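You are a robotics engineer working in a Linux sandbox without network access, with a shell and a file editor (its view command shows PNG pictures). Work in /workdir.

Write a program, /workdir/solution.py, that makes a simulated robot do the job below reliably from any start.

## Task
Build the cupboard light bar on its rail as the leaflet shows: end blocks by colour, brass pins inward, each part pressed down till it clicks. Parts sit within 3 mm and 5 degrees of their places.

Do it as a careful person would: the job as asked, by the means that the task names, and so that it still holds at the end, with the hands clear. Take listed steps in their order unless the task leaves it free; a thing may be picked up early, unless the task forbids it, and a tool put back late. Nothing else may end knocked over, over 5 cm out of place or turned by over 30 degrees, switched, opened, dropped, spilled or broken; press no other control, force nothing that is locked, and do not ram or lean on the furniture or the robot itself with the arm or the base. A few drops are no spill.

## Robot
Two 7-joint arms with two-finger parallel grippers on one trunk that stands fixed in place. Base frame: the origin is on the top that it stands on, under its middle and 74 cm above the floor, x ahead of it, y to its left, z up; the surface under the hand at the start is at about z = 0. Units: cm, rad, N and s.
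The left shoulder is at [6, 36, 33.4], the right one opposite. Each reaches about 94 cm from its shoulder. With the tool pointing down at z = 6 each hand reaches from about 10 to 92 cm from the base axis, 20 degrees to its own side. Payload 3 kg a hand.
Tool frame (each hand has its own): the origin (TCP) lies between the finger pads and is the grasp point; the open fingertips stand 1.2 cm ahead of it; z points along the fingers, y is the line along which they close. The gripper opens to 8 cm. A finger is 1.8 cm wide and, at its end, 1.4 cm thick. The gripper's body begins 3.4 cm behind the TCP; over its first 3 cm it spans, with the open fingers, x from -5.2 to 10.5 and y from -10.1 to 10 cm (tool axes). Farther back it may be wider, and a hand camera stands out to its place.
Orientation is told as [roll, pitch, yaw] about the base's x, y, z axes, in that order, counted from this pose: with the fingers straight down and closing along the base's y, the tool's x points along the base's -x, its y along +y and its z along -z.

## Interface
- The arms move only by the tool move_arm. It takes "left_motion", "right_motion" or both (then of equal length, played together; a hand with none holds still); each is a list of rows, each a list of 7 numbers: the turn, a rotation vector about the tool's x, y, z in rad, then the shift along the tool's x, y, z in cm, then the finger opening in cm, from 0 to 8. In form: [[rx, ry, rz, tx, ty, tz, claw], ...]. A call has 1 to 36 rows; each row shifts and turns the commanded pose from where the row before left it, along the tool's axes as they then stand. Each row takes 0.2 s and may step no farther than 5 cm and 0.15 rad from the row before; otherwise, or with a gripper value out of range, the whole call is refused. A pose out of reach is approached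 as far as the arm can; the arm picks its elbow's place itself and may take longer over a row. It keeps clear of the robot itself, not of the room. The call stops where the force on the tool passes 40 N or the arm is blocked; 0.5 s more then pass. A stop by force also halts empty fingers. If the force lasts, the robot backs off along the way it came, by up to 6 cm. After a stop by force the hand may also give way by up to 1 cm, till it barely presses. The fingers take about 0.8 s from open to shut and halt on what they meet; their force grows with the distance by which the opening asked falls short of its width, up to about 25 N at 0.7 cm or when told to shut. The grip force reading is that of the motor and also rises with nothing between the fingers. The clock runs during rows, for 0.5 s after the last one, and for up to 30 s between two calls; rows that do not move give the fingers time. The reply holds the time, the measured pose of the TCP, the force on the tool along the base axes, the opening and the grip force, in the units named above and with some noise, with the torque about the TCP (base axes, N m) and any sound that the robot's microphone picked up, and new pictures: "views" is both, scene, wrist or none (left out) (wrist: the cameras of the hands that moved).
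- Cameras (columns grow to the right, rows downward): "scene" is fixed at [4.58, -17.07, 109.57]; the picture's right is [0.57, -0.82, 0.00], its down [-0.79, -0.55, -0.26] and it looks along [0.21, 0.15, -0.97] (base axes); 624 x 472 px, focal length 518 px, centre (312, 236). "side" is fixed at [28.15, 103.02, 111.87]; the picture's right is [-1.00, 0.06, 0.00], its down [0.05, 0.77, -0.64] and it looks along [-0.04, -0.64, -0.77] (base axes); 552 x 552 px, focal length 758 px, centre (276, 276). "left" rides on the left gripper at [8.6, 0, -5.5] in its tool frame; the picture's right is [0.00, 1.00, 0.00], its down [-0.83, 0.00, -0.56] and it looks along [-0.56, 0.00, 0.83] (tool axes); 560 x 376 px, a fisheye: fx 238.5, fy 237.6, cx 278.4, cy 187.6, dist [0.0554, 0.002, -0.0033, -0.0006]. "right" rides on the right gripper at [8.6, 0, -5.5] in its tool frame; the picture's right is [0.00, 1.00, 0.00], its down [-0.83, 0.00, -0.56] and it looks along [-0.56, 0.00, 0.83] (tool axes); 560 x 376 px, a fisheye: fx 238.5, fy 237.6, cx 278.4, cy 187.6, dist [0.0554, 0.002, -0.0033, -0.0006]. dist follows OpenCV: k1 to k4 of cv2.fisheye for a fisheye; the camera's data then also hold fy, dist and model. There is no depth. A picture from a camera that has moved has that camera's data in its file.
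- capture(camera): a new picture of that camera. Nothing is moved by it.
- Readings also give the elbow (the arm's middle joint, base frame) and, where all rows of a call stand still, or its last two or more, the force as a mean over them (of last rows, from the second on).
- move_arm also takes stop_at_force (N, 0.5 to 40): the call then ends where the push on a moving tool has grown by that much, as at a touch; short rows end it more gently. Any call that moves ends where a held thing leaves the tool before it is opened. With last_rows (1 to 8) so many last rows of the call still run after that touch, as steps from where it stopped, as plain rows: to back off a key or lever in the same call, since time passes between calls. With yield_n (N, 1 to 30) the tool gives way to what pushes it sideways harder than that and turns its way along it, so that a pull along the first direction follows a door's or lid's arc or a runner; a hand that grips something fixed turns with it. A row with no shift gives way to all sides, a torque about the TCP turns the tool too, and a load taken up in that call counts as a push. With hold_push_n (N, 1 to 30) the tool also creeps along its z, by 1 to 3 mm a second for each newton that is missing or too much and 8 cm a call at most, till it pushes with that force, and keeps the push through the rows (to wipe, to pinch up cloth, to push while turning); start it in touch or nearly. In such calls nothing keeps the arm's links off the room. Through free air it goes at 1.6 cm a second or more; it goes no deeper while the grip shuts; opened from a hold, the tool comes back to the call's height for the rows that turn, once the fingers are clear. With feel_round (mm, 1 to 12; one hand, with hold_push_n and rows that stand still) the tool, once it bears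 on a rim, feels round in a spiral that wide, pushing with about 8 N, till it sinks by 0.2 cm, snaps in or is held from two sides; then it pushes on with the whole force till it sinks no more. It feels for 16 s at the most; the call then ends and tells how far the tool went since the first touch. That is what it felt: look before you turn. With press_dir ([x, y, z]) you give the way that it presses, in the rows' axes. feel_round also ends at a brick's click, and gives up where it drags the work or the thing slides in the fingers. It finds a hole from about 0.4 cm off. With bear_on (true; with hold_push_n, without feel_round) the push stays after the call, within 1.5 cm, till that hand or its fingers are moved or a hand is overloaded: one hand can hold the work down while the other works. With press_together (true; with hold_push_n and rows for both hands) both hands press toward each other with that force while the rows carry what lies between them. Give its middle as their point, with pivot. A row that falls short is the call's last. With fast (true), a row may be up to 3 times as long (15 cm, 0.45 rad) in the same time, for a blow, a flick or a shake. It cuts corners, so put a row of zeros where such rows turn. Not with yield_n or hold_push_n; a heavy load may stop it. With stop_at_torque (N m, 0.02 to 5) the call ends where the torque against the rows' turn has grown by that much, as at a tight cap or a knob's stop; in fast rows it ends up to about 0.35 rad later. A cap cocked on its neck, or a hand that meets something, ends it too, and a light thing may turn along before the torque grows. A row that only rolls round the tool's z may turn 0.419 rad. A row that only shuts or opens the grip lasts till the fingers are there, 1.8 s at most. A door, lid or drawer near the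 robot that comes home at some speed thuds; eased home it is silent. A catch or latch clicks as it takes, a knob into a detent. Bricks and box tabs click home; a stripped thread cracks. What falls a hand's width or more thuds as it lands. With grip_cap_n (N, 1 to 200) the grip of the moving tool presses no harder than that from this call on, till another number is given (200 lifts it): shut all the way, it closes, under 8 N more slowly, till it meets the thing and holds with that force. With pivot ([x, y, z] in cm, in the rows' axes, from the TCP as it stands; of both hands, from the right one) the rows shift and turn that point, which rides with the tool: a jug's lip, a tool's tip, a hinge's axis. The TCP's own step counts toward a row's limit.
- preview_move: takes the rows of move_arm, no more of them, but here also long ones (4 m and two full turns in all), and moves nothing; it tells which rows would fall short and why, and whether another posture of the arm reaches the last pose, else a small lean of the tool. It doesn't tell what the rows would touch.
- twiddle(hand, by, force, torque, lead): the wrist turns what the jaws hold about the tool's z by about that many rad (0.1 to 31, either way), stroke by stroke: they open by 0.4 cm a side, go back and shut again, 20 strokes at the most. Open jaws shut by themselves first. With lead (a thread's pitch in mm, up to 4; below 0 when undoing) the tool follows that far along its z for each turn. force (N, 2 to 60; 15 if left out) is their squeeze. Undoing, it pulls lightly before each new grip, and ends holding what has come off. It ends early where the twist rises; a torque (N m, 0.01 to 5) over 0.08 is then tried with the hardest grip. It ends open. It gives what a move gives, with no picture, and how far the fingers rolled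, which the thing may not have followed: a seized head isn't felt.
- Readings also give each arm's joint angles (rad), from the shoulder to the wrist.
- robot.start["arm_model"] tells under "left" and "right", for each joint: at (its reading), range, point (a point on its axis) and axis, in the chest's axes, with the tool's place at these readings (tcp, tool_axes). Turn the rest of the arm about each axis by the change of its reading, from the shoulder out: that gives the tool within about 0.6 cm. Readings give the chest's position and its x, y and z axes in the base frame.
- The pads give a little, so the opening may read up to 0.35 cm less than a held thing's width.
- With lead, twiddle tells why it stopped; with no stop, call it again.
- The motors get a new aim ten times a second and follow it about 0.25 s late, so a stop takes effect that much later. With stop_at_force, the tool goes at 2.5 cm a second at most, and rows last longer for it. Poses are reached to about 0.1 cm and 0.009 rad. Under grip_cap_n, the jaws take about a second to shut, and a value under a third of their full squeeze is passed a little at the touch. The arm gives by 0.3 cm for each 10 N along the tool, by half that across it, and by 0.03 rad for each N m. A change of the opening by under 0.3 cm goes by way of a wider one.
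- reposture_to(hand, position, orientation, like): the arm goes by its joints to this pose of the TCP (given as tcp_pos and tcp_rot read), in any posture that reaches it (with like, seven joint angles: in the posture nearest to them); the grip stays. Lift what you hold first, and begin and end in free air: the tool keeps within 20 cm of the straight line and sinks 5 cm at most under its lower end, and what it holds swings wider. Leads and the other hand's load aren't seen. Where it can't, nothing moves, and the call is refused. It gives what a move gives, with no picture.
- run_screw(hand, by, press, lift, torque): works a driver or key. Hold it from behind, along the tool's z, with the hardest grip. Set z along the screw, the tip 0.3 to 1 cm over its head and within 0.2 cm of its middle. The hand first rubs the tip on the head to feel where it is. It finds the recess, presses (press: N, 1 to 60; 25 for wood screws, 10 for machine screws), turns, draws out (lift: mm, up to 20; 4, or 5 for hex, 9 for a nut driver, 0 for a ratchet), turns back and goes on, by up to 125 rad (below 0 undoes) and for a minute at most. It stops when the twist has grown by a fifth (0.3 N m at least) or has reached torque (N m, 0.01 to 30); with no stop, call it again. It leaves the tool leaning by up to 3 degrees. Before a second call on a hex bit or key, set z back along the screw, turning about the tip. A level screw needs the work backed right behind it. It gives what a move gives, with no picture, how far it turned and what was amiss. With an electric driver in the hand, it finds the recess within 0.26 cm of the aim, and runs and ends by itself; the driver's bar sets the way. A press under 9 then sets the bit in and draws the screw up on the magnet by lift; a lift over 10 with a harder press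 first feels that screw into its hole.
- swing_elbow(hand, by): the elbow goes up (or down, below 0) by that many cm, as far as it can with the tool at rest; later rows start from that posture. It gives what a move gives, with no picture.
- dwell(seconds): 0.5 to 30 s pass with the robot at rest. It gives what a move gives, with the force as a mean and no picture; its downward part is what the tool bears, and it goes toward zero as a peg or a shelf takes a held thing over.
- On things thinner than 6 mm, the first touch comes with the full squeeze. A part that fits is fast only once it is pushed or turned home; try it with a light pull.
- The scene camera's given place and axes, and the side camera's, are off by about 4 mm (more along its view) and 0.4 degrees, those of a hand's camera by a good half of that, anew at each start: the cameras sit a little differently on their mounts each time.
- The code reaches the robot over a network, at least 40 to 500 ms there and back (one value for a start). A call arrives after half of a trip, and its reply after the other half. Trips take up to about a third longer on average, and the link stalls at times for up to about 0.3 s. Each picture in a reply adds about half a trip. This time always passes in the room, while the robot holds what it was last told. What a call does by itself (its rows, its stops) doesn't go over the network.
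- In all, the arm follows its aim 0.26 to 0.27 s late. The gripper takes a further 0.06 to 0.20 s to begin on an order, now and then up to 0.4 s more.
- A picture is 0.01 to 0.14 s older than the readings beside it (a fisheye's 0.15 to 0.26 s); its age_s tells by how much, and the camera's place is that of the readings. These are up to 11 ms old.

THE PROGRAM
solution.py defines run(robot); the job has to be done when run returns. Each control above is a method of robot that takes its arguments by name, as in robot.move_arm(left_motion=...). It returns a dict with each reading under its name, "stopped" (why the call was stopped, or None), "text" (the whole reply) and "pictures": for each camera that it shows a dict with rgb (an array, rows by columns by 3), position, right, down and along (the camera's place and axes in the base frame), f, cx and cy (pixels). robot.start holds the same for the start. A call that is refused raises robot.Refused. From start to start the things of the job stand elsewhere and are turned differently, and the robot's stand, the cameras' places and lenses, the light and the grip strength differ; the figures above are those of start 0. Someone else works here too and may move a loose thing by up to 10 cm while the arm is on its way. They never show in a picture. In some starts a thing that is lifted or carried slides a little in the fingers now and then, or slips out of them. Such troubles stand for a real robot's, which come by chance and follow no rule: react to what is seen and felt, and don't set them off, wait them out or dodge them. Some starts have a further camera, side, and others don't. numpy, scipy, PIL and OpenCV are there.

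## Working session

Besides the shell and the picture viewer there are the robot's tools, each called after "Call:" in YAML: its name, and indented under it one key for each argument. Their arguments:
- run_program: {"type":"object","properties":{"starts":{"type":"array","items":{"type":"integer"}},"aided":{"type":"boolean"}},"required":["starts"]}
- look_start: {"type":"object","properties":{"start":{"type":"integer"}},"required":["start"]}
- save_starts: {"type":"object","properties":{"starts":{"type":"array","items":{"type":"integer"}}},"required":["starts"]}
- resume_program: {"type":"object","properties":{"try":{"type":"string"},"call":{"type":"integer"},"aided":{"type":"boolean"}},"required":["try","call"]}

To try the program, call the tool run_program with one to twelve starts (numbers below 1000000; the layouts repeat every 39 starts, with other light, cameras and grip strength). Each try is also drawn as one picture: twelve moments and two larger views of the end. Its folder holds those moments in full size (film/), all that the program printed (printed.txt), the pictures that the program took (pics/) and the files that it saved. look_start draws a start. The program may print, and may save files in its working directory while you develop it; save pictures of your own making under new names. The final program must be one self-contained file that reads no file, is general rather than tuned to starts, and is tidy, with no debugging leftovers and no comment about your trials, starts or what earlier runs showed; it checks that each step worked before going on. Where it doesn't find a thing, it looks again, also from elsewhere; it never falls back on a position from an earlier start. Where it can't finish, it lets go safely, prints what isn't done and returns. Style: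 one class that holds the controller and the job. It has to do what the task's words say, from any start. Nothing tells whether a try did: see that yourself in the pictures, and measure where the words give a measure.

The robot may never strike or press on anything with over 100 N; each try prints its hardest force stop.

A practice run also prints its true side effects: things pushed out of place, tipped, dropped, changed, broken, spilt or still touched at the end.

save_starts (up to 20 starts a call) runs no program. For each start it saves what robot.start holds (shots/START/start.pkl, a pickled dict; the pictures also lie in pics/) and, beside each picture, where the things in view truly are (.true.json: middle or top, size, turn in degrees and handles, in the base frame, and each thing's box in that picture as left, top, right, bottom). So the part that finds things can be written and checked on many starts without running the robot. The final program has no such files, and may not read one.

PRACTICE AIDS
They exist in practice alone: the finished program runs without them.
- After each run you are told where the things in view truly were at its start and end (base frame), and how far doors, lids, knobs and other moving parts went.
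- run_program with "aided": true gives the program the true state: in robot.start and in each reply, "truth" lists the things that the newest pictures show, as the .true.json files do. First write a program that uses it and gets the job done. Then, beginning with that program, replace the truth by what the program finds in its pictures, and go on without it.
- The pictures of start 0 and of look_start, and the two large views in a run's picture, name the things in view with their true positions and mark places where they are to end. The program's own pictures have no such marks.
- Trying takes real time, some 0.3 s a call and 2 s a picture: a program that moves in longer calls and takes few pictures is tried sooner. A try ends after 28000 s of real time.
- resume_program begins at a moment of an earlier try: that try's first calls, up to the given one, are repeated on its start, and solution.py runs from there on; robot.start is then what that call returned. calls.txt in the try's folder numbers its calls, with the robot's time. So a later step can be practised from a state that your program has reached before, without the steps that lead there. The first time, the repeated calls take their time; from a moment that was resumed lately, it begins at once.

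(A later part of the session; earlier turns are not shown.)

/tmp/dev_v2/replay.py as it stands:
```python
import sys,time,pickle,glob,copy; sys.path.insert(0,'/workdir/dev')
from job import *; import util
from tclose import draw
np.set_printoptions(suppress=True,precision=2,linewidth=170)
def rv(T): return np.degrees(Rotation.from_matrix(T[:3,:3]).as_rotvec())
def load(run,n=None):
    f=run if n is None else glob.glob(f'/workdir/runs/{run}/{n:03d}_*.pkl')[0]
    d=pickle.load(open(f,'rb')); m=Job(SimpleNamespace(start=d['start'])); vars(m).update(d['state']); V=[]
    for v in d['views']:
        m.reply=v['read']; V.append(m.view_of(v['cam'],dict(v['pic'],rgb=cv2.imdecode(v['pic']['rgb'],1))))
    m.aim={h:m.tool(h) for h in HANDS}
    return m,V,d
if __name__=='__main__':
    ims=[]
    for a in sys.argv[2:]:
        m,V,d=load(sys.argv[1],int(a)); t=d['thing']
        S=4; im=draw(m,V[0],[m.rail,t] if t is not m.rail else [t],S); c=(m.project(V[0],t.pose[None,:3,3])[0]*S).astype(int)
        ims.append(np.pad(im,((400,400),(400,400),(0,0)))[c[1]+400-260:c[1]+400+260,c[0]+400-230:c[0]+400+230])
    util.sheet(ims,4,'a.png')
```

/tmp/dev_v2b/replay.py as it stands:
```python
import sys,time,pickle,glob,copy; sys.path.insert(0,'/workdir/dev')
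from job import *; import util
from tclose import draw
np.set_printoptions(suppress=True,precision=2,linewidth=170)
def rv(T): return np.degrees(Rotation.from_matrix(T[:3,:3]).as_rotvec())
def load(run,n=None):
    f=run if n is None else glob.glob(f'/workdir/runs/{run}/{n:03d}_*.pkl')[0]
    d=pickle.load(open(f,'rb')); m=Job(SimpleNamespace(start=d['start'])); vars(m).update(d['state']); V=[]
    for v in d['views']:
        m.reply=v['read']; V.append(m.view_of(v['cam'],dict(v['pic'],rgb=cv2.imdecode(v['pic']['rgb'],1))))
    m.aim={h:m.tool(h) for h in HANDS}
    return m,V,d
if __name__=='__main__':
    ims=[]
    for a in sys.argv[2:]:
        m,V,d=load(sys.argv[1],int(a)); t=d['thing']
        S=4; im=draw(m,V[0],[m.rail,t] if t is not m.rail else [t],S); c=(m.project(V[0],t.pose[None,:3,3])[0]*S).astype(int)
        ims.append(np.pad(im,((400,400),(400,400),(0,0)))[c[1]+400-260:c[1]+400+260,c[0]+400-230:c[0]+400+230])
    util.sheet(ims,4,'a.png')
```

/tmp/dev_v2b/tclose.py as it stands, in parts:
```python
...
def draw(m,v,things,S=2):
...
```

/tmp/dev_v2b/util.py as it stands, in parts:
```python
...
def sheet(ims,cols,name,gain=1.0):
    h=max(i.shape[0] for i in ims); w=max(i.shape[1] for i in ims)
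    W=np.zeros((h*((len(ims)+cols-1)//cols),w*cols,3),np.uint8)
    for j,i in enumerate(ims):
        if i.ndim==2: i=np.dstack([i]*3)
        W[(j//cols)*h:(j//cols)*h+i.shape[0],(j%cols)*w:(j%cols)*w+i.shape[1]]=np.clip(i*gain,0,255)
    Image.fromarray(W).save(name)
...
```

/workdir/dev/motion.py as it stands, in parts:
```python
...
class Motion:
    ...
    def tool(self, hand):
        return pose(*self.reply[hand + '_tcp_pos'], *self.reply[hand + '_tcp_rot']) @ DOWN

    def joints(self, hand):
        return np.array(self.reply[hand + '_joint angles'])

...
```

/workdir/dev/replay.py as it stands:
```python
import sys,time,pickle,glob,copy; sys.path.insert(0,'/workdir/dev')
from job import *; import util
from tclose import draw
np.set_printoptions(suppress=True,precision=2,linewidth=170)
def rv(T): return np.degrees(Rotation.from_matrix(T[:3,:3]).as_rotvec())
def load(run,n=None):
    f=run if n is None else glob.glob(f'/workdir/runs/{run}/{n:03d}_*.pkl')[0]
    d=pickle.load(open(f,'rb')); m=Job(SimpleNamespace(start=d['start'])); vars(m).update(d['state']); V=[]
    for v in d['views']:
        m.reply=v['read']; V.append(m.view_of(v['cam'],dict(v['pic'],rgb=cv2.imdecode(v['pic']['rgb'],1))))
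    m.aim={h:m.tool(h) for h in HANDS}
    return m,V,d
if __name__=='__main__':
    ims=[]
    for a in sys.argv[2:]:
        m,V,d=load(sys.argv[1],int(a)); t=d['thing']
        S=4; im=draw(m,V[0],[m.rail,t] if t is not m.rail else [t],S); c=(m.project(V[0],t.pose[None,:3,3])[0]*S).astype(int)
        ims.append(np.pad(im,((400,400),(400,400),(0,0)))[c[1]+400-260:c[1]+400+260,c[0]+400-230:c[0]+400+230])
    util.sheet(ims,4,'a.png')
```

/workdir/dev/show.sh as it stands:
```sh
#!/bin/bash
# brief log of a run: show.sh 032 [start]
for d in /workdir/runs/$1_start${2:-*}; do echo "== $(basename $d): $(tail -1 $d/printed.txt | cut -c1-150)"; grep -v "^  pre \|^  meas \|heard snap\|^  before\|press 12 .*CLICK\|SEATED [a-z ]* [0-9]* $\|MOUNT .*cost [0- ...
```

```bash
cd /workdir/dev; W=200 ./show.sh 035 23; W=200 ./show.sh 035 6
```

```text
== 035_start23: Not done: a cover is not mounted.
67 survey #1 views 14 loose 15 lost 0 seated 0 wall 65.0 rail [19.6  20.05] -90.0 sup 0.75 goal True cpu 24
67 LAY lamp [27.1  9.8] -> [36.  42.1  0. ]  left cost 7.6 grip [-0.  -0.   1.8] [0. 0.] [0. 0.] q [ 0.4  0.4  0.6  2.4  2.6 -0.5 -0.2]
125 LAY cover [27.8 26.5] -> [32.  18.1  0. ]  left cost 6.1 grip [0.  0.  2.2] [0. 0.] [0. 0.] q [ 1.3  0.3 -1.1  2.8 -2.3 -0.3 -0.2]
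  144 SETBACK the cover is not where it was left (array([27.8 , 26.55,  7.7 ]), 4.54)
208 survey #4 views 14 loose 15 lost 0 seated 0 wall 64.5 rail [19.59 19.99] -90.0 sup 0.71 goal True cpu 52
208 LAY link [29.6 35.6] -> [28. 10.  0.]  right cost 3.7 grip [-0.   0.   1.8] [0. 0.] [0. 0.] q [ 0.9  1.   0.5  1.2 -0.5  1.  -1.7]
256 LAY link [26.2 43.2] -> [46. 52.  0.]  left cost 13.6 grip [-0.4 -0.   2. ] [-0.2  0. ] [-0.2  0. ] q [-0.3  0.3  0.1  2.6  2.8 -0.4 -0.1]
304 LAY cover [30.1 18.7] -> [ 16. -10.   0.]  left cost 9.9 grip [0.  0.  2.2] [0. 0.] [0. 0.] q [-1.3  1.1  1.4  2.9 -1.6  1.1 -1.3]
357 SLIDE rail [19.6 20. ] -> [24.  20.1  0. ]  right cost 2.3 grip [0.  0.  1.4] [0. 0.] [-0.  0.] q [ 1.3  0.5  0.1  2.1 -0.1  0.5 -0.2]
445 survey #9 views 14 loose 15 lost 0 seated 0 wall 64.5 rail [23.99 19.95] -104.0 sup 0.74 goal False cpu 93
  564 looked round #16 [44.9  39.99] 6
564 LAY lamp [46.4 40.2] -> [36. 40.  0.]  left cost 13.8 grip [-3.  0.  2.] [0.25 0.  ] [0.25 0.  ] q [-0.2  0.3  0.3  2.5  2.2 -0.2  1.1]
  667 looked round #21 [27.07 53.19] 12
667 SLIDE lamp [27.1 53.2] -> [25.  48.1 -0. ]  left cost 25.9 grip [-0.2  0.3  2.9] [0.85 0.  ] [0.85 0.  ] q [-0.1  0.  -0.2  3.  -1.4  0.9 -0.2]
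752 survey #23 views 14 loose 12 lost 0 seated 3 wall 64.5 rail [23.93 19.78] -104.1 sup 0.81 goal False cpu 145
752 SLIDE lamp [25.6 49.6] -> [33.  46.5 -0. ]  left cost 21.0 grip [ 0.3 -0.6  2.8] [-0.2  0. ] [-0.2  0. ] q [-0.1  0.2 -0.1  2.8  2.5 -0.3 -0.8]
868 survey #25 views 14 loose 12 lost 0 seated 3 wall 64.5 rail [23.94 19.82] -104.1 sup 0.81 goal False cpu 172
  911 looked round #26 [33.81 46.64] 18
911 MOUNT lamp [32.3 46.9] -> [27.6 34.4  0.5]  left cost 31.0 grip [-1.5 -0.   2.1] [0.5 0. ] [0.5 0. ] q [ 1.4  1.  -1.3  2.7  0.9  1.2 -1.1]
  1029 looked round #33 [ 35.2  -15.16] 24
1029 LAY sensor block [ 35.2 -15.2] -> [24.  -6.2  0. ]  right cost 7.5 grip [ 0. -0.  2.] [ 0.25 -0.  ] [0.25 0.  ] q [ 0.8  0.1 -0.1  2.7 -0.3  0.5 -0.4]
  press 12 [-0.02  0.    0.58]  [-0.5, 0.6, 1.9]
  1139 REPLY ['the right tool went since the first touch: [0.0, -0.05, -0.53]', 'heard: snap', 'stopped in row 3 (right hand): it sank and bears again, or is held from two sides; the commanded pose is
  press feel [0.02 0.01 0.03] CLICK [-1.2, -0.5, 1.2]
  1293 looked round #50 [  7.16 -11.74] 30
1293 LAY link [  7.5 -11.4] -> [34.  19.7  0. ]  left cost 14.4 grip [-0.  -0.3  2. ] [0.25 0.  ] [0.25 0.  ] q [ 0.3  0.9  1.2  2.3 -0.9  0.9  1.3]
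  1477 PREVIEW right hand would fall short: row 1 (row 1: the arm would meet the robot's body; short by 7.9 cm and 0.0 rad; another posture of the arm reaches the last pose)
  1477 plan fails
  1477 it found no way there; nothing moved
  1477 PREVIEW right hand would fall short: row 15 (row 15: the arm would meet the robot's body; short by 0.9 cm and 0.262 rad; another posture of the arm reaches the last pose)
  1477 plan fails
  1477 it found no way there; nothing moved
  1477 PREVIEW right hand would fall short: row 15 (row 15: the arm would meet the robot's body; short by 0.7 cm and 0.017 rad; another posture of the arm reaches the last pose)
  1477 plan fails
  1477 it found no way there; nothing moved
  1477 PREVIEW right hand would fall short: row 15 (row 15: the arm would meet the robot's body; short by 0.7 cm and 0.175 rad; another posture of the arm reaches the last pose)
  1477 plan fails
  1477 it found no way there; nothing moved
  press 12 [-0.26 -0.09 -0.01]  [0.6, -1.0, 1.0]
1532 MOUNT cover [ 16. -10.] -> [27.6 34.2  0.5]  left cost 10.5 grip [0.  0.  2.4] [0.25 0.  ] [ 0.25 -0.  ] q [ 0.2  0.6  1.   2.5 -1.4  0.6 -1.5]
1582 SLIDE cover [ 8.9 24.2] -> [14.5 18.5 -0. ]  left cost 22.8 grip [ 0.1 -0.5  3.7] [1. 0.] [1. 0.] q [1.3 0.1 0.1 2.9 0.  1.2 0. ]
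  1653 SETBACK the rail is not in sight left (array([44.96,  4.97, 39.73]), 8.01)
  1689 SETBACK the rail is not in sight left (array([44.94,  4.93, 39.75]), 8.01)
  1726 SETBACK the rail is not in sight left (array([44.93,  4.94, 39.79]), 8.01)
  1764 SETBACK the rail is not in sight left (array([44.93,  4.93, 39.75]), 8.01)
== 035_start6: Not done: a cover is not mounted; a cover is not mounted; a cover is not mounted; a cover is not mounted.
66 survey #1 views 14 loose 15 lost 0 seated 0 wall 74.5 rail [27.64 53.76] -89.7 sup 0.73 goal False cpu 29
  161 SETBACK the rail is not where it was left (array([27.75, 58.81,  3.2 ]), 2.72)
238 survey #8 views 14 loose 14 lost 0 seated 1 wall 74.5 rail [27.69 53.78] -89.7 sup 0.77 goal False cpu 60
  270 SETBACK the lamp is not where it was left (array([ 8.22, 78.69,  7.14]), 3.75)
334 survey #10 views 14 loose 14 lost 0 seated 1 wall 75.0 rail [27.69 53.78] -89.7 sup 0.77 goal False cpu 86
  press 12 [0.   0.01 0.37]  [-0.7, 0.0, 0.4]
  394 REPLY ['the left tool went since the first touch: [-0.01, -0.02, -0.07]', 'heard: snap', 'stopped in row 3 (left hand): it sank and bears again, or is held from two sides; the commanded pose is 
  press feel [0.03 0.02 0.  ] CLICK [-0.3, -1.2, 0.2]
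  437 SETBACK the rail is not where it was left (array([27.82, 48.86,  3.38]), 2.69)
  560 tumbled #18 lamp views 4 spot [40.95 51.06  4.23] middle [39.24 46.36  3.27] up [0.01 0.01 1.  ] yaw 70 sup 0.87 ev 227
  580 tumbled #19 cover views 3 spot [60.2  59.91  4.05] middle [54.74 64.42  4.25] up [-0.99 -0.13  0.11] yaw 43 sup 0.44 ev -40
  609 tumbled #20 cover views 4 spot [56.14 48.27  4.02] middle [52.76 43.01  3.92] up [ 0.94 -0.02  0.35] yaw 1 sup 0.30 ev -146
609 survey #21 views 14 loose 12 lost 1 seated 2 wall 75.0 rail [37.44 41.72] -108.0 sup 0.20 goal True cpu 135
609 LAY lamp [39.2 46.4] -> [26.  61.7  0. ] up [0.01 0.01 1.  ] -> [0.01 0.01 1.  ] left cost 6.8 grip [0.  0.  1.8] [0. 0.] [0. 0.] q [ 0.6 -0.  -0.9  2.9 -0.1  0.3 -2.1]
  757 tumbled #23 cover views 4 spot [44.74 63.71  1.15] middle [44.77 63.76  1.15] up [0. 0. 1.] yaw -56 sup 0.88 ev 230
  791 tumbled #24 lamp views 4 spot [26.11 51.77  2.58] middle [26.04 51.71  1.14] up [-0.    0.01  1.  ] yaw 90 sup 0.95 ev 307
791 survey #25 views 14 loose 12 lost 0 seated 3 wall 75.0 rail [26.04 56.67] -90.2 sup 0.76 goal True cpu 186
791 LAY cover [19.9 84.6] -> [34.  72.7  0. ]  left cost 4.2 grip [-1.   0.   2.2] [0. 0.] [0. 0.] q [-1.4  0.3  0.1  2.4 -0.   0.4 -0.2]
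836 LAY link [20.2 72.9] -> [18.  66.7  0. ]  left cost 2.9 grip [-0.   0.   1.8] [0. 0.] [0. 0.] q [-2.1  0.3  0.8  2.7 -0.6  0.3 -1. ]
872 SLIDE rail [26.  56.7] -> [26.4 56.7  0. ]  left cost 3.2 grip [ 0.  -0.   1.4] [0. 0.] [-0. -0.] q [-0.4  0.3 -0.5  2.5 -2.7 -0.4 -2.9]
958 survey #29 views 14 loose 12 lost 0 seated 3 wall 74.5 rail [26.36 56.63] -82.5 sup 0.82 goal False cpu 221
  1168 REPLY ['heard: pop']
  1170 SEATED link 7 CLICKS 6
1170 SLIDE link [23.8 76.7] -> [23.8 76.7  1.9] up [-0.  0.  1.] -> [-0.  0.  1.] left cost 0.0 grip [  5.8 -14.6   0.7] [0. 0.] [0. 0.] q [-1.   0.5 -0.   2.1 -0.   0.5 -2.3]
  1190 SETBACK the link was not felt left (array([37.58, 84.27,  1.65]), 0.0)
1251 survey #42 views 14 loose 8 lost 0 seated 7 wall 74.5 rail [26.26 58.12] -82.7 sup 0.62 goal False cpu 254
  press 12 [-0.1  -0.08  0.01]  [-0.5, -1.4, 1.0]
  press feel [-0.05  0.06  0.02]  [-4.8, 0.0, 9.9]
  press 12 [-0.01 -0.04  0.05]  [0.2, -0.8, 0.3]
  press feel [-0.03  0.05  0.02]  [-2.8, 1.6, 7.1]
  1349 SETBACK the link did not click in left (array([25.16, 67.89,  4.46]), 1.72)
1426 survey #47 views 14 loose 8 lost 0 seated 7 wall 75.0 rail [26.49 56.56] -83.0 sup 0.78 goal False cpu 285
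  1489 SEATED link 8 CLICKS 7
1489 SLIDE link [25.3 66.5] -> [25.3 66.5  1.9] up [-0.  0.  1.] -> [-0.  0.  1.] left cost 2.7 grip [1.1 7.1 0.7] [0. 0.] [0. 0.] q [-1.2  0.  -0.   2.9 -0.   0.2 -3. ]
  1507 SETBACK the link was not felt left (array([18.09, 66.76,  1.63]), 0.0)
1573 survey #51 views 14 loose 7 lost 0 seated 8 wall 74.5 rail [26.52 56.57] -83.1 sup 0.79 goal False cpu 322
  press 12 [-0.02  0.09  0.82]  [0.2, -1.1, 1.1]
  1643 REPLY ['the left tool went since the first touch: [-0.07, -0.13, -0.6]', 'heard: snap', 'stopped in row 3 (left hand): it sank and bears again, or is held from two sides; the commanded pose is 
  press feel [ 0.1  -0.02  0.23] CLICK [-0.9, -0.8, 2.4]
  1646 SEATED link 9 CLICKS 8
1646 SLIDE link [26.5 56.6] -> [26.5 56.6  1.9] up [-0.  0.  1.] -> [-0.  0.  1.] left cost 0.5 grip [ 3.3 -8.8  0.7] [0. 0.] [0. 0.] q [-0.7  0.1 -0.   2.8 -0.   0.3 -2.8]
  1667 SETBACK the link was not felt left (array([34.86, 60.96,  1.65]), 0.0)
1734 survey #55 views 14 loose 6 lost 0 seated 9 wall 75.0 rail [26.57 56.59] -83.0 sup 0.80 goal False cpu 370
  press 12 [ 0.05 -0.04  0.69]  [0.0, -2.0, 0.9]
  1809 REPLY ['the left tool went since the first touch: [0.05, -0.06, -0.58]', 'heard: snap', 'stopped in row 3 (left hand): it sank and bears again, or is held from two sides; the commanded pose is 
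  press feel [0.07 0.02 0.11] CLICK [0.7, -0.6, 0.9]
  1812 SEATED link 10 CLICKS 9
1812 SLIDE link [27.8 46.7] -> [27.8 46.7  1.9] up [-0.  0.  1.] -> [-0.  0.  1.] left cost 4.6 grip [  1.7 -19.2   1. ] [0.5 0. ] [0.5 0. ] q [-0.3  0.2  0.   2.6  1.8  0.3  0.8]
  1828 SETBACK the link was not felt left (array([46.64, 50.81,  1.78]), 0.02)
1896 survey #59 views 14 loose 5 lost 0 seated 10 wall 74.5 rail [26.59 56.65] -82.9 sup 0.80 goal False cpu 418
  1952 looked round #60 [43.28 42.27] 6
1952 LAY link [43.3 42.3] -> [38.  38.7  0. ]  left cost 5.3 grip [-0.  -0.   1.8] [0. 0.] [0. 0.] q [-0.9  0.2  0.6  2.8 -0.4  0.3  0.3]
  2046 SEATED link 11 CLICKS 10
2046 SLIDE link [29.1 36.8] -> [29.1 36.8  1.9] up [-0.  0.  1.] -> [-0.  0.  1.] left cost 3.4 grip [ 0.7 -9.1  0.7] [0. 0.] [0. 0.] q [-0.1 -0.   0.   3.  -0.   0.2 -3.2]
  2067 SETBACK the link was not felt left (array([38.08, 38.7 ,  1.51]), 0.0)
  2116 SETBACK the rail is not in sight left (array([44.89,  4.96, 39.76]), 7.99)
  2161 SETBACK the rail is not in sight left (array([44.96,  4.99, 39.78]), 7.99)
  2205 SETBACK the rail is not in sight left (array([44.94,  5.01, 39.75]), 7.99)
  2249 SETBACK the rail is not in sight left (array([44.9 ,  4.95, 39.83]), 7.99)
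```

```bash
cd /workdir/dev; for s in 10 0 15 14 30 16; do W=150 ./show.sh 035 $s; done; sed -n 1,45p /workdir/runs/035_start6/log.txt | cut -c1-170
```

```text
== 035_start10: The light bar is built.
54 survey #1 views 14 loose 15 lost 0 seated 0 wall 74.5 rail [28.72 19.32] -88.0 sup 0.74 goal False cpu 24
  91 REPLY ['stopped in row 1 (right hand): the held thing left the tool; the commanded pose is now the measured one']
  91 SETBACK the lamp is not in the hand right (array([37.93,  3.73,  5.82]), 0.02)
  186 tumbled #3 lamp views 4 spot [37.36  3.71  0.7 ] middle [37.41  3.73  0.7 ] up [-0.  0.  1.] yaw -90 sup 0.97 ev 316
186 survey #4 views 14 loose 15 lost 0 seated 0 wall 74.5 rail [28.72 19.33] -88.0 sup 0.73 goal False cpu 61
  323 it found no way there; nothing moved
  347 looked round #14 [17.17 44.6 ] 6
347 SLIDE lamp [17.2 44.6] -> [17.7 43.2 -0. ]  left cost 50.6 grip [-3.2  1.6  3. ] [ 0.93 -0.15] [ 0.93 -0.15] q [-0.   0.  -0.1  2.9 -0.3  1.1 -0.2
432 survey #16 views 14 loose 12 lost 0 seated 3 wall 74.5 rail [28.68 19.21] -88.1 sup 0.84 goal False cpu 106
432 SLIDE lamp [17.8 43.2] -> [20.5 42.  -0. ]  right cost 38.3 grip [-2.8 -0.1  2.9] [0.85 0.  ] [0.85 0.  ] q [1.2 1.1 0.  1.1 1.  1.  1.2]
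531 survey #18 views 14 loose 12 lost 0 seated 3 wall 75.5 rail [28.69 19.26] -88.0 sup 0.84 goal False cpu 133
531 LAY lamp [20.4 42.1] -> [38.  27.3  0. ]  right cost 16.0 grip [-3.  -0.   2.1] [0.7 0. ] [0.7 0. ] q [1.  1.  0.4 1.3 0.6 0.7 1.4]
  press 12 [-0.05  0.07  0.75]  [-0.5, 0.3, 0.6]
  766 REPLY ['the left tool went since the first touch: [-0.03, 0.12, -0.56]', 'heard: snap', 'stopped in row 3 (left hand): it sank and bears again, 
  press feel [-0.15  0.03  0.16] CLICK [-1.4, 0.9, 1.1]
  press 12 [-0.03 -0.02  0.91]  [0.0, -0.2, 1.5]
  812 REPLY ['the right tool went since the first touch: [-0.04, -0.36, -0.69]', 'heard: snap', 'stopped in row 3 (right hand): it sank and bears agai
  press feel [ 0.3  -0.04  0.22] CLICK [-0.4, -2.2, 0.8]
815 LAY link [18.1 19.5] -> [36.  25.5  0. ]  right cost 5.8 grip [-0.  -0.   1.8] [0. 0.] [0. 0.] q [ 1.4  0.5 -0.   2.1  0.   0.5 -0.7]
886 LAY link [11.8 24.2] -> [38.  37.3  0. ]  right cost 20.2 grip [-0.  -0.5  2. ] [-0.38  0.  ] [-0.38 -0.  ] q [ 0.6  0.7  0.7  2.1 -0.2  0.4 -1.2]
  892 it found no way there; nothing moved
  892 PREVIEW right hand would fall short: row 13, 14, 15 (row 13: the arm would meet the robot's body; short by 1.2 cm and 0.07 rad; no clear posture
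  892 plan fails
892 LAY link [11.8 24.2] -> [38.  37.3  0. ]  right cost 20.3 grip [-0.  -0.5  2. ] [-0.38  0.  ] [-0.38  0.  ] q [ 0.8  0.7  0.6  2.1  0.   0.4 -1.4]
  892 it found no way there; nothing moved
  892 PREVIEW right hand would fall short: row 11, 12, 13, 14, 15 (row 11: the arm would meet the robot's body; short by 1.0 cm and 0.07 rad; no clear
  892 plan fails
892 SLIDE link [11.8 24.2] -> [14.8 16.8  0. ]  left cost 20.8 grip [-0.2 -0.4  2.8] [0.93 0.  ] [0.93 0.  ] q [1.1 0.1 0.  2.9 0.  1.1 0. ]
976 survey #43 views 14 loose 5 lost 0 seated 10 wall 75.0 rail [28.53 19.25] -88.0 sup 0.80 goal False cpu 203
976 LAY link [12.5 23.5] -> [38.  37.2  0. ]  left cost 19.9 grip [-0.  -0.3  2. ] [-0.38  0.  ] [-0.38  0.  ] q [ 1.   0.3 -0.2  2.7 -2.8 -0.5 -0.1]
  1018 SETBACK the link is not where it was left (array([12.69, 23.36,  7.54]), 3.75)
1072 survey #45 views 14 loose 5 lost 0 seated 10 wall 74.5 rail [19.16  7.34] -76.7 sup 0.80 goal True cpu 231
1072 SLIDE rail [19.2  7.3] -> [23.6  7.3  0. ]  right cost 4.3 grip [-10.   -0.    1.4] [0. 0.] [-0. -0.] q [ 0.8  0.5  0.5  2.2 -0.5  0.5 -0.1]
1167 survey #47 views 14 loose 5 lost 0 seated 10 wall 74.5 rail [23.6   7.18] -93.2 sup 0.82 goal False cpu 253
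1167 SLIDE link [10.6 22.8] -> [13.7 15.4  0. ]  right cost 18.4 grip [0.1 0.1 2.9] [-0.55  0.  ] [-0.55  0.  ] q [ 0.8  0.6  0.7  2.3  0.6 -0.1 -1.4]
1264 survey #49 views 14 loose 5 lost 0 seated 10 wall 75.0 rail [23.61  7.18] -93.2 sup 0.81 goal False cpu 278
  press 12 [ 0.07 -0.01 -0.01]  [0.1, -0.8, 1.4]
  1408 it found no way there; nothing moved
  1426 REPLY ['left hand out of reach, approached as far as the arm can: row 4 (row 4: joint 4, 7 at its end (1 is at the shoulder); short by 1.2 cm a
1426 MOUNT cover [55.4 38.7] -> [24.4 21.9  0.5]  left cost 11.3 grip [ 0.  -0.   2.4] [-0.2  0. ] [-0.2  0. ] q [ 0.9  0.6 -0.9  2.3  1.1  0.8 -2.3]
  press 12 [ 0.01 -0.03  0.31]  [-0.6, 0.0, 1.4]
  1479 REPLY ['heard: pop']
  1480 SEATED cover 14 CLICKS 13
1480 SLIDE cover [24.3 21.9] -> [24.3 21.9  0.5] up [ 0. -0.  1.] -> [ 0. -0.  1.] left cost 9.8 grip [-0.1 -0.1  3.8] [-0.55  0.  ] [-0.55  0.  ] q [
  1530 looked round #65 [46.01  1.41] 12
1530 LAY cover [46.4  0.5] -> [30.  -3.1  0. ]  right cost 4.0 grip [-0.  -0.   2.2] [0. 0.] [-0.  0.] q [ 0.7  0.4  0.1  2.2 -0.1  0.5  0.3]
== 035_start0: The light bar is built.
56 survey #1 views 14 loose 15 lost 0 seated 0 wall 75.0 rail [29.55  8.55] -91.0 sup 0.76 goal False cpu 25
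189 MOUNT lamp [ 18.2 -20.9] -> [29.8 23.3  0.5]  left cost 10.0 grip [-0.   0.   2.1] [0.5 0. ] [0.5 0. ] q [0.8 0.7 0.4 1.9 0.2 0.9 0.9]
  press 12 [-0.11  0.09  0.62]  [-0.3, -0.1, 1.1]
  275 REPLY ['the right tool went since the first touch: [0.06, -0.06, -0.43]', 'heard: snap', 'stopped in row 3 (right hand): it sank and bears again
  press feel [-0.02  0.15  0.18] CLICK [0.3, 0.0, 1.2]
  392 looked round #23 [46.3   0.97] 6
  424 looked round #24 [33.64 43.99] 12
  453 looked round #25 [21.86 34.29] 18
453 LAY link [46.3  1. ] -> [36.   6.3  0. ]  left cost 3.3 grip [ 0.  -0.   1.8] [0. 0.] [0. 0.] q [ 0.8  0.4 -0.1  2.3  0.1  0.5  0.4]
535 LAY link [40.8 41.1] -> [38.  30.4  0. ]  left cost 11.7 grip [0.  0.  1.8] [0. 0.] [0. 0.] q [ 0.8  0.1 -0.8  2.8  0.5  0.2  1.1]
623 SLIDE link [21.9 34.3] -> [21.9 26.3  0. ]  right cost 21.1 grip [ 0.2 -0.3  2.9] [0.85 0.  ] [0.85 0.  ] q [1.2 0.8 0.  1.7 1.4 0.7 1. ]
711 survey #35 views 14 loose 6 lost 0 seated 9 wall 75.0 rail [29.51  8.38] -91.2 sup 0.82 goal False cpu 120
768 SLIDE link [33.6 44. ] -> [36.7 36.6  0. ]  left cost 22.8 grip [-0.4 -0.1  2.8] [0.93 0.  ] [0.93 0.  ] q [ 0.   0.1  0.1  2.8 -1.1  1.  -0.2]
868 survey #40 views 14 loose 5 lost 0 seated 10 wall 75.0 rail [29.95  6.46] -92.1 sup 0.82 goal False cpu 159
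868 SLIDE link [33.7 43.8] -> [36.7 36.4  0. ]  left cost 22.6 grip [-0.4 -0.1  2.8] [0.93 0.  ] [0.93 0.  ] q [ 0.   0.2  0.1  2.8 -1.1  1.  -0.2]
982 survey #42 views 14 loose 5 lost 0 seated 10 wall 74.5 rail [30.03  6.31] -92.3 sup 0.82 goal False cpu 190
982 SLIDE link [33.8 43.1] -> [39.5 37.5  0. ]  left cost 19.1 grip [-0.4 -0.1  2.8] [0.93 0.  ] [0.93 0.  ] q [ 0.   0.2  0.2  2.8 -1.   1.1 -0.2]
1090 survey #44 views 14 loose 5 lost 0 seated 10 wall 75.0 rail [30.04  6.29] -92.3 sup 0.83 goal False cpu 217
1090 MOUNT link [36.  41.2] -> [ 29.2 -13.7   1.9]  left cost 12.7 grip [-0.4 -0.   2.1] [0.5 0. ] [ 0.5 -0. ] q [ 0.   0.  -0.1  2.9 -1.1  0.6 -0.5]
  press 12 [ 0.04 -0.02  0.01]  [-0.6, -0.5, 0.8]
  press 12 [-0.03 -0.02  0.  ]  [0.2, 0.4, 0.7]
  1350 looked round #61 [46.73 10.05] 24
1350 LAY cover [46.7 10.1] -> [38.  10.2  0. ]  left cost 3.2 grip [ 0.  -0.   2.2] [0. 0.] [0. 0.] q [ 0.5  0.3  0.   2.4 -0.   0.4  0.3]
== 035_start15: The light bar is built.
57 survey #1 views 14 loose 15 lost 0 seated 0 wall 75.0 rail [28.45 15.57] -90.1 sup 0.69 goal False cpu 26
  85 SETBACK the lamp is not where it was right (array([34.5 , -2.58,  7.31]), 3.72)
138 survey #3 views 14 loose 15 lost 0 seated 0 wall 74.5 rail [28.48 15.54] -90.0 sup 0.74 goal False cpu 53
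262 SLIDE lamp [22.1 36.4] -> [22.1 28.4  0. ]  right cost 20.5 grip [0.3 0.3 2.8] [-0.38  0.  ] [-0.38  0.  ] q [ 0.5  1.3  1.1  1.4 -0.9  0.9 -0.9]
348 survey #14 views 14 loose 12 lost 0 seated 3 wall 74.5 rail [28.47 15.36] -90.1 sup 0.81 goal False cpu 87
  432 looked round #18 [42.36 47.59] 6
432 LAY power block [42.8 48. ] -> [38.  33.4  0. ]  left cost 6.0 grip [0.  0.  1.8] [0. 0.] [0. 0.] q [-1.   0.2  0.6  2.7 -0.4  0.3  0.8]
  548 looked round #23 [ 27.12 -13.14] 12
548 LAY sensor block [ 27.7 -13. ] -> [20.  -6.7  0. ]  left cost 5.2 grip [-0.   0.   1.8] [0. 0.] [0. 0.] q [ 1.2  0.4  0.   2.3 -0.   0.5 -0.2]
  press 12 [-0.01  0.06  0.59]  [0.5, 0.3, 1.0]
  665 REPLY ['the right tool went since the first touch: [0.07, -0.28, -0.54]', 'heard: snap', 'stopped in row 3 (right hand): it sank and bears again
  press feel [0.28 0.13 0.03] CLICK [-0.5, -2.4, 1.4]
  press 12 [ 0.03 -0.01  0.53]  [0.5, -0.5, -0.7]
  701 REPLY ['the right tool went since the first touch: [-0.04, -0.06, -0.07]', 'heard: snap', 'stopped in row 3 (right hand): it sank and bears agai
  press feel [ 0.08 -0.05  0.03] CLICK [-0.7, -1.8, 0.9]
  809 looked round #40 [50.43 45.42] 18
809 LAY link [50.4 45.4] -> [36.  25.1  0. ]  left cost 9.0 grip [ 0.  -0.   1.8] [0. 0.] [0. 0.] q [ 0.4  0.3 -0.6  2.5  0.5  0.4 -1.7]
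  press 12 [-0.03 -0.01  0.02]  [-0.8, -0.8, 0.1]
  press 12 [-0.03 -0.05  0.03]  [-0.3, -0.6, 1.5]
  press 12 [0.01 0.02 0.02]  [0.7, 0.3, 1.0]
  press 12 [-0.03  0.01  0.03]  [-0.1, -0.1, 0.2]
  press 12 [-0.04  0.01  0.  ]  [-0.8, 0.3, 1.6]
  1136 looked round #64 [41.34 -0.16] 24
1136 LAY cover [41.3 -0.2] -> [36.   9.3  0. ]  left cost 3.6 grip [ 0.  -0.   2.2] [0. 0.] [0. 0.] q [ 0.8  0.4  0.   2.4 -0.   0.4  0.7]
== 035_start14: The light bar is built.
54 survey #1 views 14 loose 15 lost 0 seated 0 wall 75.0 rail [29.23 18.47] -89.4 sup 0.72 goal False cpu 26
171 SLIDE lamp [18.  35.1] -> [18.  27.1 -0. ]  left cost 38.1 grip [ 2.7 -0.4  2.8] [0.93 0.  ] [0.93 0.  ] q [-0.2  0.1  0.   2.9  0.   1.1  0. ]
250 survey #12 views 14 loose 12 lost 0 seated 3 wall 75.0 rail [29.33 18.32] -89.4 sup 0.84 goal False cpu 60
250 SLIDE lamp [18.1 29.3] -> [18.1 21.3 -0. ]  right cost 20.2 grip [0.1 0.1 2.9] [-0.55 -0.  ] [-0.55  0.  ] q [ 0.6  0.9  0.8  2.  -0.3  0.3 -1. ]
349 survey #14 views 14 loose 12 lost 0 seated 3 wall 74.5 rail [29.33 18.32] -89.4 sup 0.83 goal False cpu 86
  press 12 [0.03 0.04 0.98]  [0.5, -0.3, 1.0]
  555 REPLY ['the left tool went since the first touch: [-0.22, 0.46, -0.7]', 'heard: snap', 'stopped in row 3 (left hand): it sank and bears again, o
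  press feel [-0.42 -0.18  0.25] CLICK [-1.2, 1.2, 1.1]
  630 looked round #33 [ 16.61 -12.01] 6
630 MOUNT link [ 16.6 -12. ] -> [29.1 28.2  1.9]  right cost 11.5 grip [0. 0. 2.] [0.25 0.  ] [0.25 0.  ] q [ 0.6 -0.   0.3  2.9 -1.9  0.1 -0.8]
  706 looked round #37 [20.9 47.5] 12
706 SLIDE link [20.9 47.5] -> [26.  45.4  0. ]  left cost 50.3 grip [-0.4  0.5  3.3] [-0.38  0.45] [-0.38  0.45] q [ 0.6  0.5 -0.6  2.7  2.7 -0.5 -1.3
799 survey #39 views 14 loose 5 lost 0 seated 10 wall 74.5 rail [29.14 18.35] -89.5 sup 0.82 goal False cpu 154
799 LAY link [25.6 45.5] -> [36.  44.3  0. ]  left cost 13.6 grip [-0.  0.  2.] [-0.2  0. ] [-0.2  0. ] q [ 0.4  0.2 -0.3  2.9  2.3 -0.2 -0.7]
  829 it found no way there; nothing moved
  press 12 [ 0.05 -0.04 -0.03]  [-0.1, -0.2, 0.8]
  press 12 [0.03 0.05 0.01]  [0.2, -0.1, -0.4]
  983 PREVIEW left hand would fall short: row 27, 28 (row 27: the arm would meet the robot's body; short by 1.6 cm and 0.122 rad; another posture of t
  press 12 [ 0.12 -0.09 -0.01]  [0.2, -0.3, 1.3]
  press 12 [-0.04  0.06 -0.06]  [0.4, -1.0, 1.6]
== 035_start30: Setback: the lamp is not in the hand.
62 survey #1 views 14 loose 15 lost 0 seated 0 wall 75.0 rail [28.52 15.49] -90.0 sup 0.70 goal False cpu 28
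  105 REPLY ['stopped in row 2 (right hand): the held thing left the tool; the commanded pose is now the measured one']
  105 SETBACK the lamp is not in the hand right (array([37.4 , 10.41,  5.95]), 0.0)
  213 tumbled #3 lamp views 4 spot [39.77  9.45  0.7 ] middle [39.77  9.45  0.7 ] up [-0. -0.  1.] yaw 65 sup 0.99 ev 334
213 survey #4 views 14 loose 15 lost 0 seated 0 wall 75.0 rail [28.5  15.49] -90.0 sup 0.70 goal False cpu 66
  lower False [ 0.03 -0.02  1.  ]  [-0.4, -0.5, 1.8]
  381 looked round #14 [38.33 52.16] 6
381 SLIDE lamp [38.3 52.2] -> [32.7 46.5 -0. ]  left cost 19.5 grip [-0.   0.1  2.9] [0.7 0. ] [ 0.7 -0. ] q [-0.4  0.2  0.2  2.7 -1.1  0.8 -0.4]
478 survey #16 views 14 loose 12 lost 0 seated 3 wall 75.0 rail [28.47 15.38] -90.0 sup 0.77 goal False cpu 104
  press 12 [0.05 0.05 0.51]  [0.3, 0.4, -0.4]
  661 REPLY ['the left tool went since the first touch: [-0.05, 0.03, -0.08]', 'heard: snap', 'stopped in row 3 (left hand): it sank and bears again, 
  press feel [ 0.02 -0.   -0.  ] CLICK [-1.4, 1.1, 1.4]
  press 12 [-0.07  0.02  0.01]  [0.8, -0.2, 0.1]
  743 REPLY ['the left tool went since the first touch: [-0.03, 0.03, 0.01]', 'heard: snap', 'stopped in row 3 (left hand): it sank and bears again, o
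  press feel [-0.1  -0.02  0.02] CLICK [-0.3, 0.9, 1.8]
  784 looked round #35 [ 46.9  -16.14] 12
784 LAY link [ 46.9 -16.1] -> [36.  23.3  0. ]  right cost 9.6 grip [ 0.  -0.   1.8] [0. 0.] [0. 0.] q [-0.1  0.3  0.5  2.5 -0.4  0.4 -1. ]
  885 it found no way there; nothing moved
  904 it found no way there; nothing moved
  913 looked round #40 [15.73 41.15] 17
913 SLIDE link [15.7 41.2] -> [23.7 41.2  0. ]  left cost 62.9 grip [-1.2 -0.2  2.8] [1. 0.] [1. 0.] q [-0.1  0.1 -0.   2.9 -0.2  1.1 -0. ]
== 035_start16: 
56 survey #1 views 14 loose 15 lost 0 seated 0 wall 74.5 rail [20.47  5.11] 87.6 sup 0.66 goal True cpu 26
56 SLIDE rail [20.5  5.1] -> [22.5  2.1  0. ]  right cost 1.2 grip [0.  0.  1.4] [0. 0.] [ 0. -0.] q [ 0.6  0.3  0.5  2.6 -0.5  0.3  0.1]
147 survey #3 views 14 loose 15 lost 0 seated 0 wall 74.5 rail [22.47  2.09] 87.6 sup 0.71 goal False cpu 52
  296 looked round #13 [37.38 39.24] 6
296 MOUNT lamp [37.4 40.7] -> [ 21.9 -12.7   0.5]  left cost 11.8 grip [-1.5 -0.   2.1] [0.5 0. ] [ 0.5 -0. ] q [ 0.3  0.  -0.3  2.8 -1.1  0.5 -0.5]
  355 looked round #17 [47.27 21.42] 12
355 LAY power block [47.3 21.4] -> [ 30.  -13.9   0. ]  left cost 4.7 grip [ 0.  -0.   1.8] [0. 0.] [0. 0.] q [ 0.3  0.2 -0.   2.6 -0.   0.3  0.3]
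  press 12 [-0.   -0.03  0.59]  [-0.4, -0.4, 0.2]
  530 REPLY ['the right tool went since the first touch: [0.05, -0.17, -0.54]', 'heard: snap', 'stopped in row 3 (right hand): it sank and bears again
  press feel [-0.17 -0.09  0.06] CLICK [-0.5, -0.9, 1.5]
532 MOUNT link [ 41.6 -24.7] -> [ 21.7 -17.7   1.9]  left cost 10.9 grip [ 0. -0.  2.] [-0.2  0. ] [-0.2  0. ] q [ 1.1  0.8 -0.1  1.6 -0.2  0.6  1.2]
  584 it found no way there; nothing moved
  594 looked round #34 [17.34 33.96] 17
66 survey #1 views 14 loose 15 lost 0 seated 0 wall 74.5 rail [27.64 53.76] -89.7 sup 0.73 goal False cpu 29
66 MOUNT lamp [34.9 70.7] -> [27.6 68.8  0.5]  left cost 2.9 grip [ 0.  -0.   1.8] [0. 0.] [-0. -0.] q [-0.8  0.3 -0.   2.6  0.   0.3 -2.2]
  pre #2 sup 0.97 [ 0.05 -0.08] -0.0
  meas #3 rail 0.80 [-0.07  0.05] -0.08 | firm 0.93 [ 0.08 -0.02] | loose 0.83 [-0.   -0.26] 0.2  op 2.7
  meas #4 rail 0.79 [-0.05  0.02] -0.01 | firm 0.84 [ 0.11 -0.01] | loose 0.83 [ 0.02 -0.27] 0.1  op 2.7
  before None [-0.03  0.04  0.78]  [-0.1, 0.9, -0.6]
  127 heard snap
  press 12 [-0.    0.03  0.3 ] CLICK [0.5, -1.2, 0.2]
  130 SEATED lamp 1 
130 MOUNT lamp [37.4 51.6] -> [27.7 58.9  0.5]  left cost 3.8 grip [-0. -0.  2.] [-0.2  0. ] [-0.2 -0. ] q [-0.6  0.1  0.1  2.8  0.3  0.4 -2.7]
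  pre #5 sup 0.99 [ 0.06 -0.05] -0.1
  meas #6 rail 0.74 [-0.04  0.02] 0.04 | firm 0.89 [ 0.05 -0.01] | loose 0.73 [0.1  0.07] -0.2  op 2.72
  meas #7 rail 0.39 [0.02 0.17] 0.74 | firm 0.88 [-0.03 -0.02] | loose 0.71 [-0.    0.09] 0.3  op 2.72
  161 SETBACK the rail is not where it was left (array([27.75, 58.81,  3.2 ]), 2.72)
238 survey #8 views 14 loose 14 lost 0 seated 1 wall 74.5 rail [27.69 53.78] -89.7 sup 0.77 goal False cpu 60
238 MOUNT lamp [ 8.2 78.7] -> [27.7 58.8  0.5]  left cost 4.3 grip [-0.   0.   1.8] [0. 0.] [-0. -0.] q [-0.2  0.7 -1.2  2.5  1.2  0.7 -2.2]
  pre #9 sup 0.00 [0. 0.] -0.0
  270 SETBACK the lamp is not where it was left (array([ 8.22, 78.69,  7.14]), 3.75)
334 survey #10 views 14 loose 14 lost 0 seated 1 wall 75.0 rail [27.69 53.78] -89.7 sup 0.77 goal False cpu 86
334 MOUNT lamp [37.3 51.6] -> [27.7 58.8  0.5]  left cost 4.6 grip [-0.  -0.   1.8] [0. 0.] [-0. -0.] q [-1.2  0.1  0.7  2.9 -0.4  0.2  1. ]
  pre #11 sup 0.99 [0.02 0.03] -0.1
  meas #12 rail 0.98 [-0.11  0.03] -0.08 | firm 0.91 [0.01 0.02] | loose 0.72 [-0.01  0.12] -0.2  op 2.74
  meas #13 rail 0.92 [-0.    0.03] 0.07 | firm 0.89 [0.   0.02] | loose 0.71 [-0.01  0.08] -0.2  op 2.74
  before None [0.05 0.02 0.82]  [0.4, 0.0, -1.1]
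  press 12 [0.   0.01 0.37]  [-0.7, 0.0, 0.4]
  394 REPLY ['the left tool went since the first touch: [-0.01, -0.02, -0.07]', 'heard: snap', 'stopped in row 3 (left hand): it sank and bears again, or is held from two
  press feel [0.03 0.02 0.  ] CLICK [-0.3, -1.2, 0.2]
  398 SEATED lamp 2 
398 MOUNT lamp [36.  36.9] -> [27.8 48.9  0.5]  left cost 4.6 grip [-0.  -0.   1.8] [0. 0.] [-0. -0.] q [ 0.4  0.3 -0.5  2.5 -2.7 -0.4  0.7]
  pre #14 sup 1.00 [ 0.04 -0.06] -0.1
  meas #15 rail 0.91 [0.03 0.01] -0.07 | firm 0.96 [ 0.1  -0.03] | loose 0.73 [ 0.05 -0.21] 0.1  op 2.69
  meas #16 rail 0.86 [-0.  0.] 0.06 | firm 0.86 [ 0.13 -0.01] | loose 0.70 [ 0.04 -0.22] 0.1  op 2.69
  before None [0.06 0.01 0.85]  [-0.8, 0.2, -0.4]
  435 heard snap
  press 12 [-0.06  0.09  0.3 ] CLICK [0.8, 0.3, 1.4]
  meas #17 rail 0.28 [ 0.24 -0.02] 0.91 | firm 0.74 [ 0.19 -0.01] | loose 0.71 [ 0.16 -0.67] -1.1  op 2.69
  437 SETBACK the rail is not where it was left (array([27.82, 48.86,  3.38]), 2.69)
  560 tumbled #18 lamp views 4 spot [40.95 51.06  4.23] middle [39.24 46.36  3.27] up [0.01 0.01 1.  ] yaw 70 sup 0.87 ev 227
  580 tumbled #19 cover views 3 spot [60.2  59.91  4.05] middle [54.74 64.42  4.25] up [-0.99 -0.13  0.11] yaw 43 sup 0.44 ev -40
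  609 tumbled #20 cover views 4 spot [56.14 48.27  4.02] middle [52.76 43.01  3.92] up [ 0.94 -0.02  0.35] yaw 1 sup 0.30 ev -146
609 survey #21 views 14 loose 12 lost 1 seated 2 wall 75.0 rail [37.44 41.72] -108.0 sup 0.20 goal True cpu 135
609 LAY lamp [39.2 46.4] -> [26.  61.7  0. ] up [0.01 0.01 1.  ] -> [0.01 0.01 1.  ] left cost 6.8 grip [0.  0.  1.8] [0. 0.] [0. 0.] q [ 0.6 -0.  -0.9  2.9 -0.1  0.3 -2.
  pre #22 sup 0.90 [ 0.04 -0.03] -0.0
  757 tumbled #23 cover views 4 spot [44.74 63.71  1.15] middle [44.77 63.76  1.15] up [0. 0. 1.] yaw -56 sup 0.88 ev 230
  791 tumbled #24 lamp views 4 spot [26.11 51.77  2.58] middle [26.04 51.71  1.14] up [-0.    0.01  1.  ] yaw 90 sup 0.95 ev 307
```

```bash
cd /workdir/runs/035_start10; awk '$2>974 && $2<1024' calls.txt | tr '\n' ';'; echo; grep -n -A6 "^976 LAY" log.txt | cut -c1-260; ls film; cd /workdir/dev; python replay.py 035_start6 6 7 17 && cp a.png b.png && python replay.py 035_start10 44
```

```text
485 976.5 s reposture_to;486 976.7 s capture;487 1010.5 s reposture_to;488 1012.1 s move_arm;489 1017.7 s reposture_to;490 1017.9 s preview_move;491 1018.2 s capture;
113:976 LAY link [12.5 23.5] -> [38.  37.2  0. ]  left cost 19.9 grip [-0.  -0.3  2. ] [-0.38  0.  ] [-0.38  0.  ] q [ 1.   0.3 -0.2  2.7 -2.8 -0.5 -0.1]
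114-  pre #44 sup 0.15 [1.09 0.56] -32.5
115-  1018 SETBACK the link is not where it was left (array([12.69, 23.36,  7.54]), 3.75)
116-1072 survey #45 views 14 loose 5 lost 0 seated 10 wall 74.5 rail [19.16  7.34] -76.7 sup 0.80 goal True cpu 231
117-1072 SLIDE rail [19.2  7.3] -> [23.6  7.3  0. ]  right cost 4.3 grip [-10.   -0.    1.4] [0. 0.] [-0. -0.] q [ 0.8  0.5  0.5  2.2 -0.5  0.5 -0.1]
118-  pre #46 sup 0.92 [-0.07  0.02] 0.0
119-1167 survey #47 views 14 loose 5 lost 0 seated 10 wall 74.5 rail [23.6   7.18] -93.2 sup 0.82 goal False cpu 253
00_0s.png
01_47s.png
02_98s.png
03_184s.png
04_293s.png
05_410s.png
06_619s.png
07_812s.png
08_1011s.png
09_1191s.png
10_1354s.png
11_1627s.png
```

View /workdir/dev/b.png

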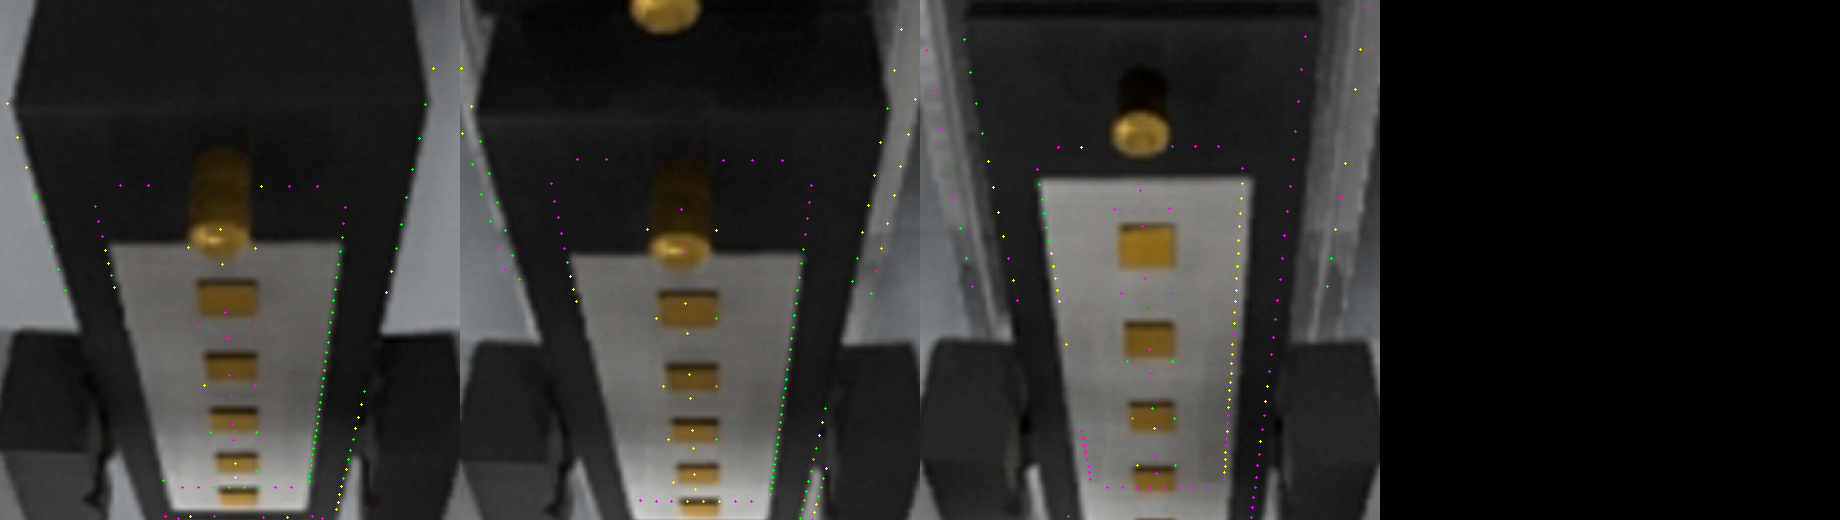

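```bash
cd /workdir/dev; cat > z1.py <<'EOF'
from replay import *
ims=[]
for run,n in (('035_start6',7),('035_start10',44)):
    m,V,d=load(run,n); ims.append(draw(m,V[0],[m.rail],2))
ims.append(cv2.resize(cv2.imread('/workdir/runs/035_start10/film/08_1011s.png')[...,::-1],(1120,752)))
ims.append(cv2.resize(cv2.imread('/workdir/runs/035_start10/film/09_1191s.png')[...,::-1],(1120,752)))
util.sheet(ims,2,'a.png')
m,V,d=load('035_start10',43); print(m.joints('left'),m.joints('right'),m.tool('left')[:3,3],m.tool('right')[:3,3]); print(d['views'][-1]['cam'])
EOF
python z1.py
```

```text
[-0.54 -0.82  0.01  2.22  0.01  1.74 -0.54] [ 0.54 -0.15 -0.01  2.19  0.18  1.41 -2.66] [30.05 50.04 54.99] [ 41.69 -10.74  33.78]
right
```

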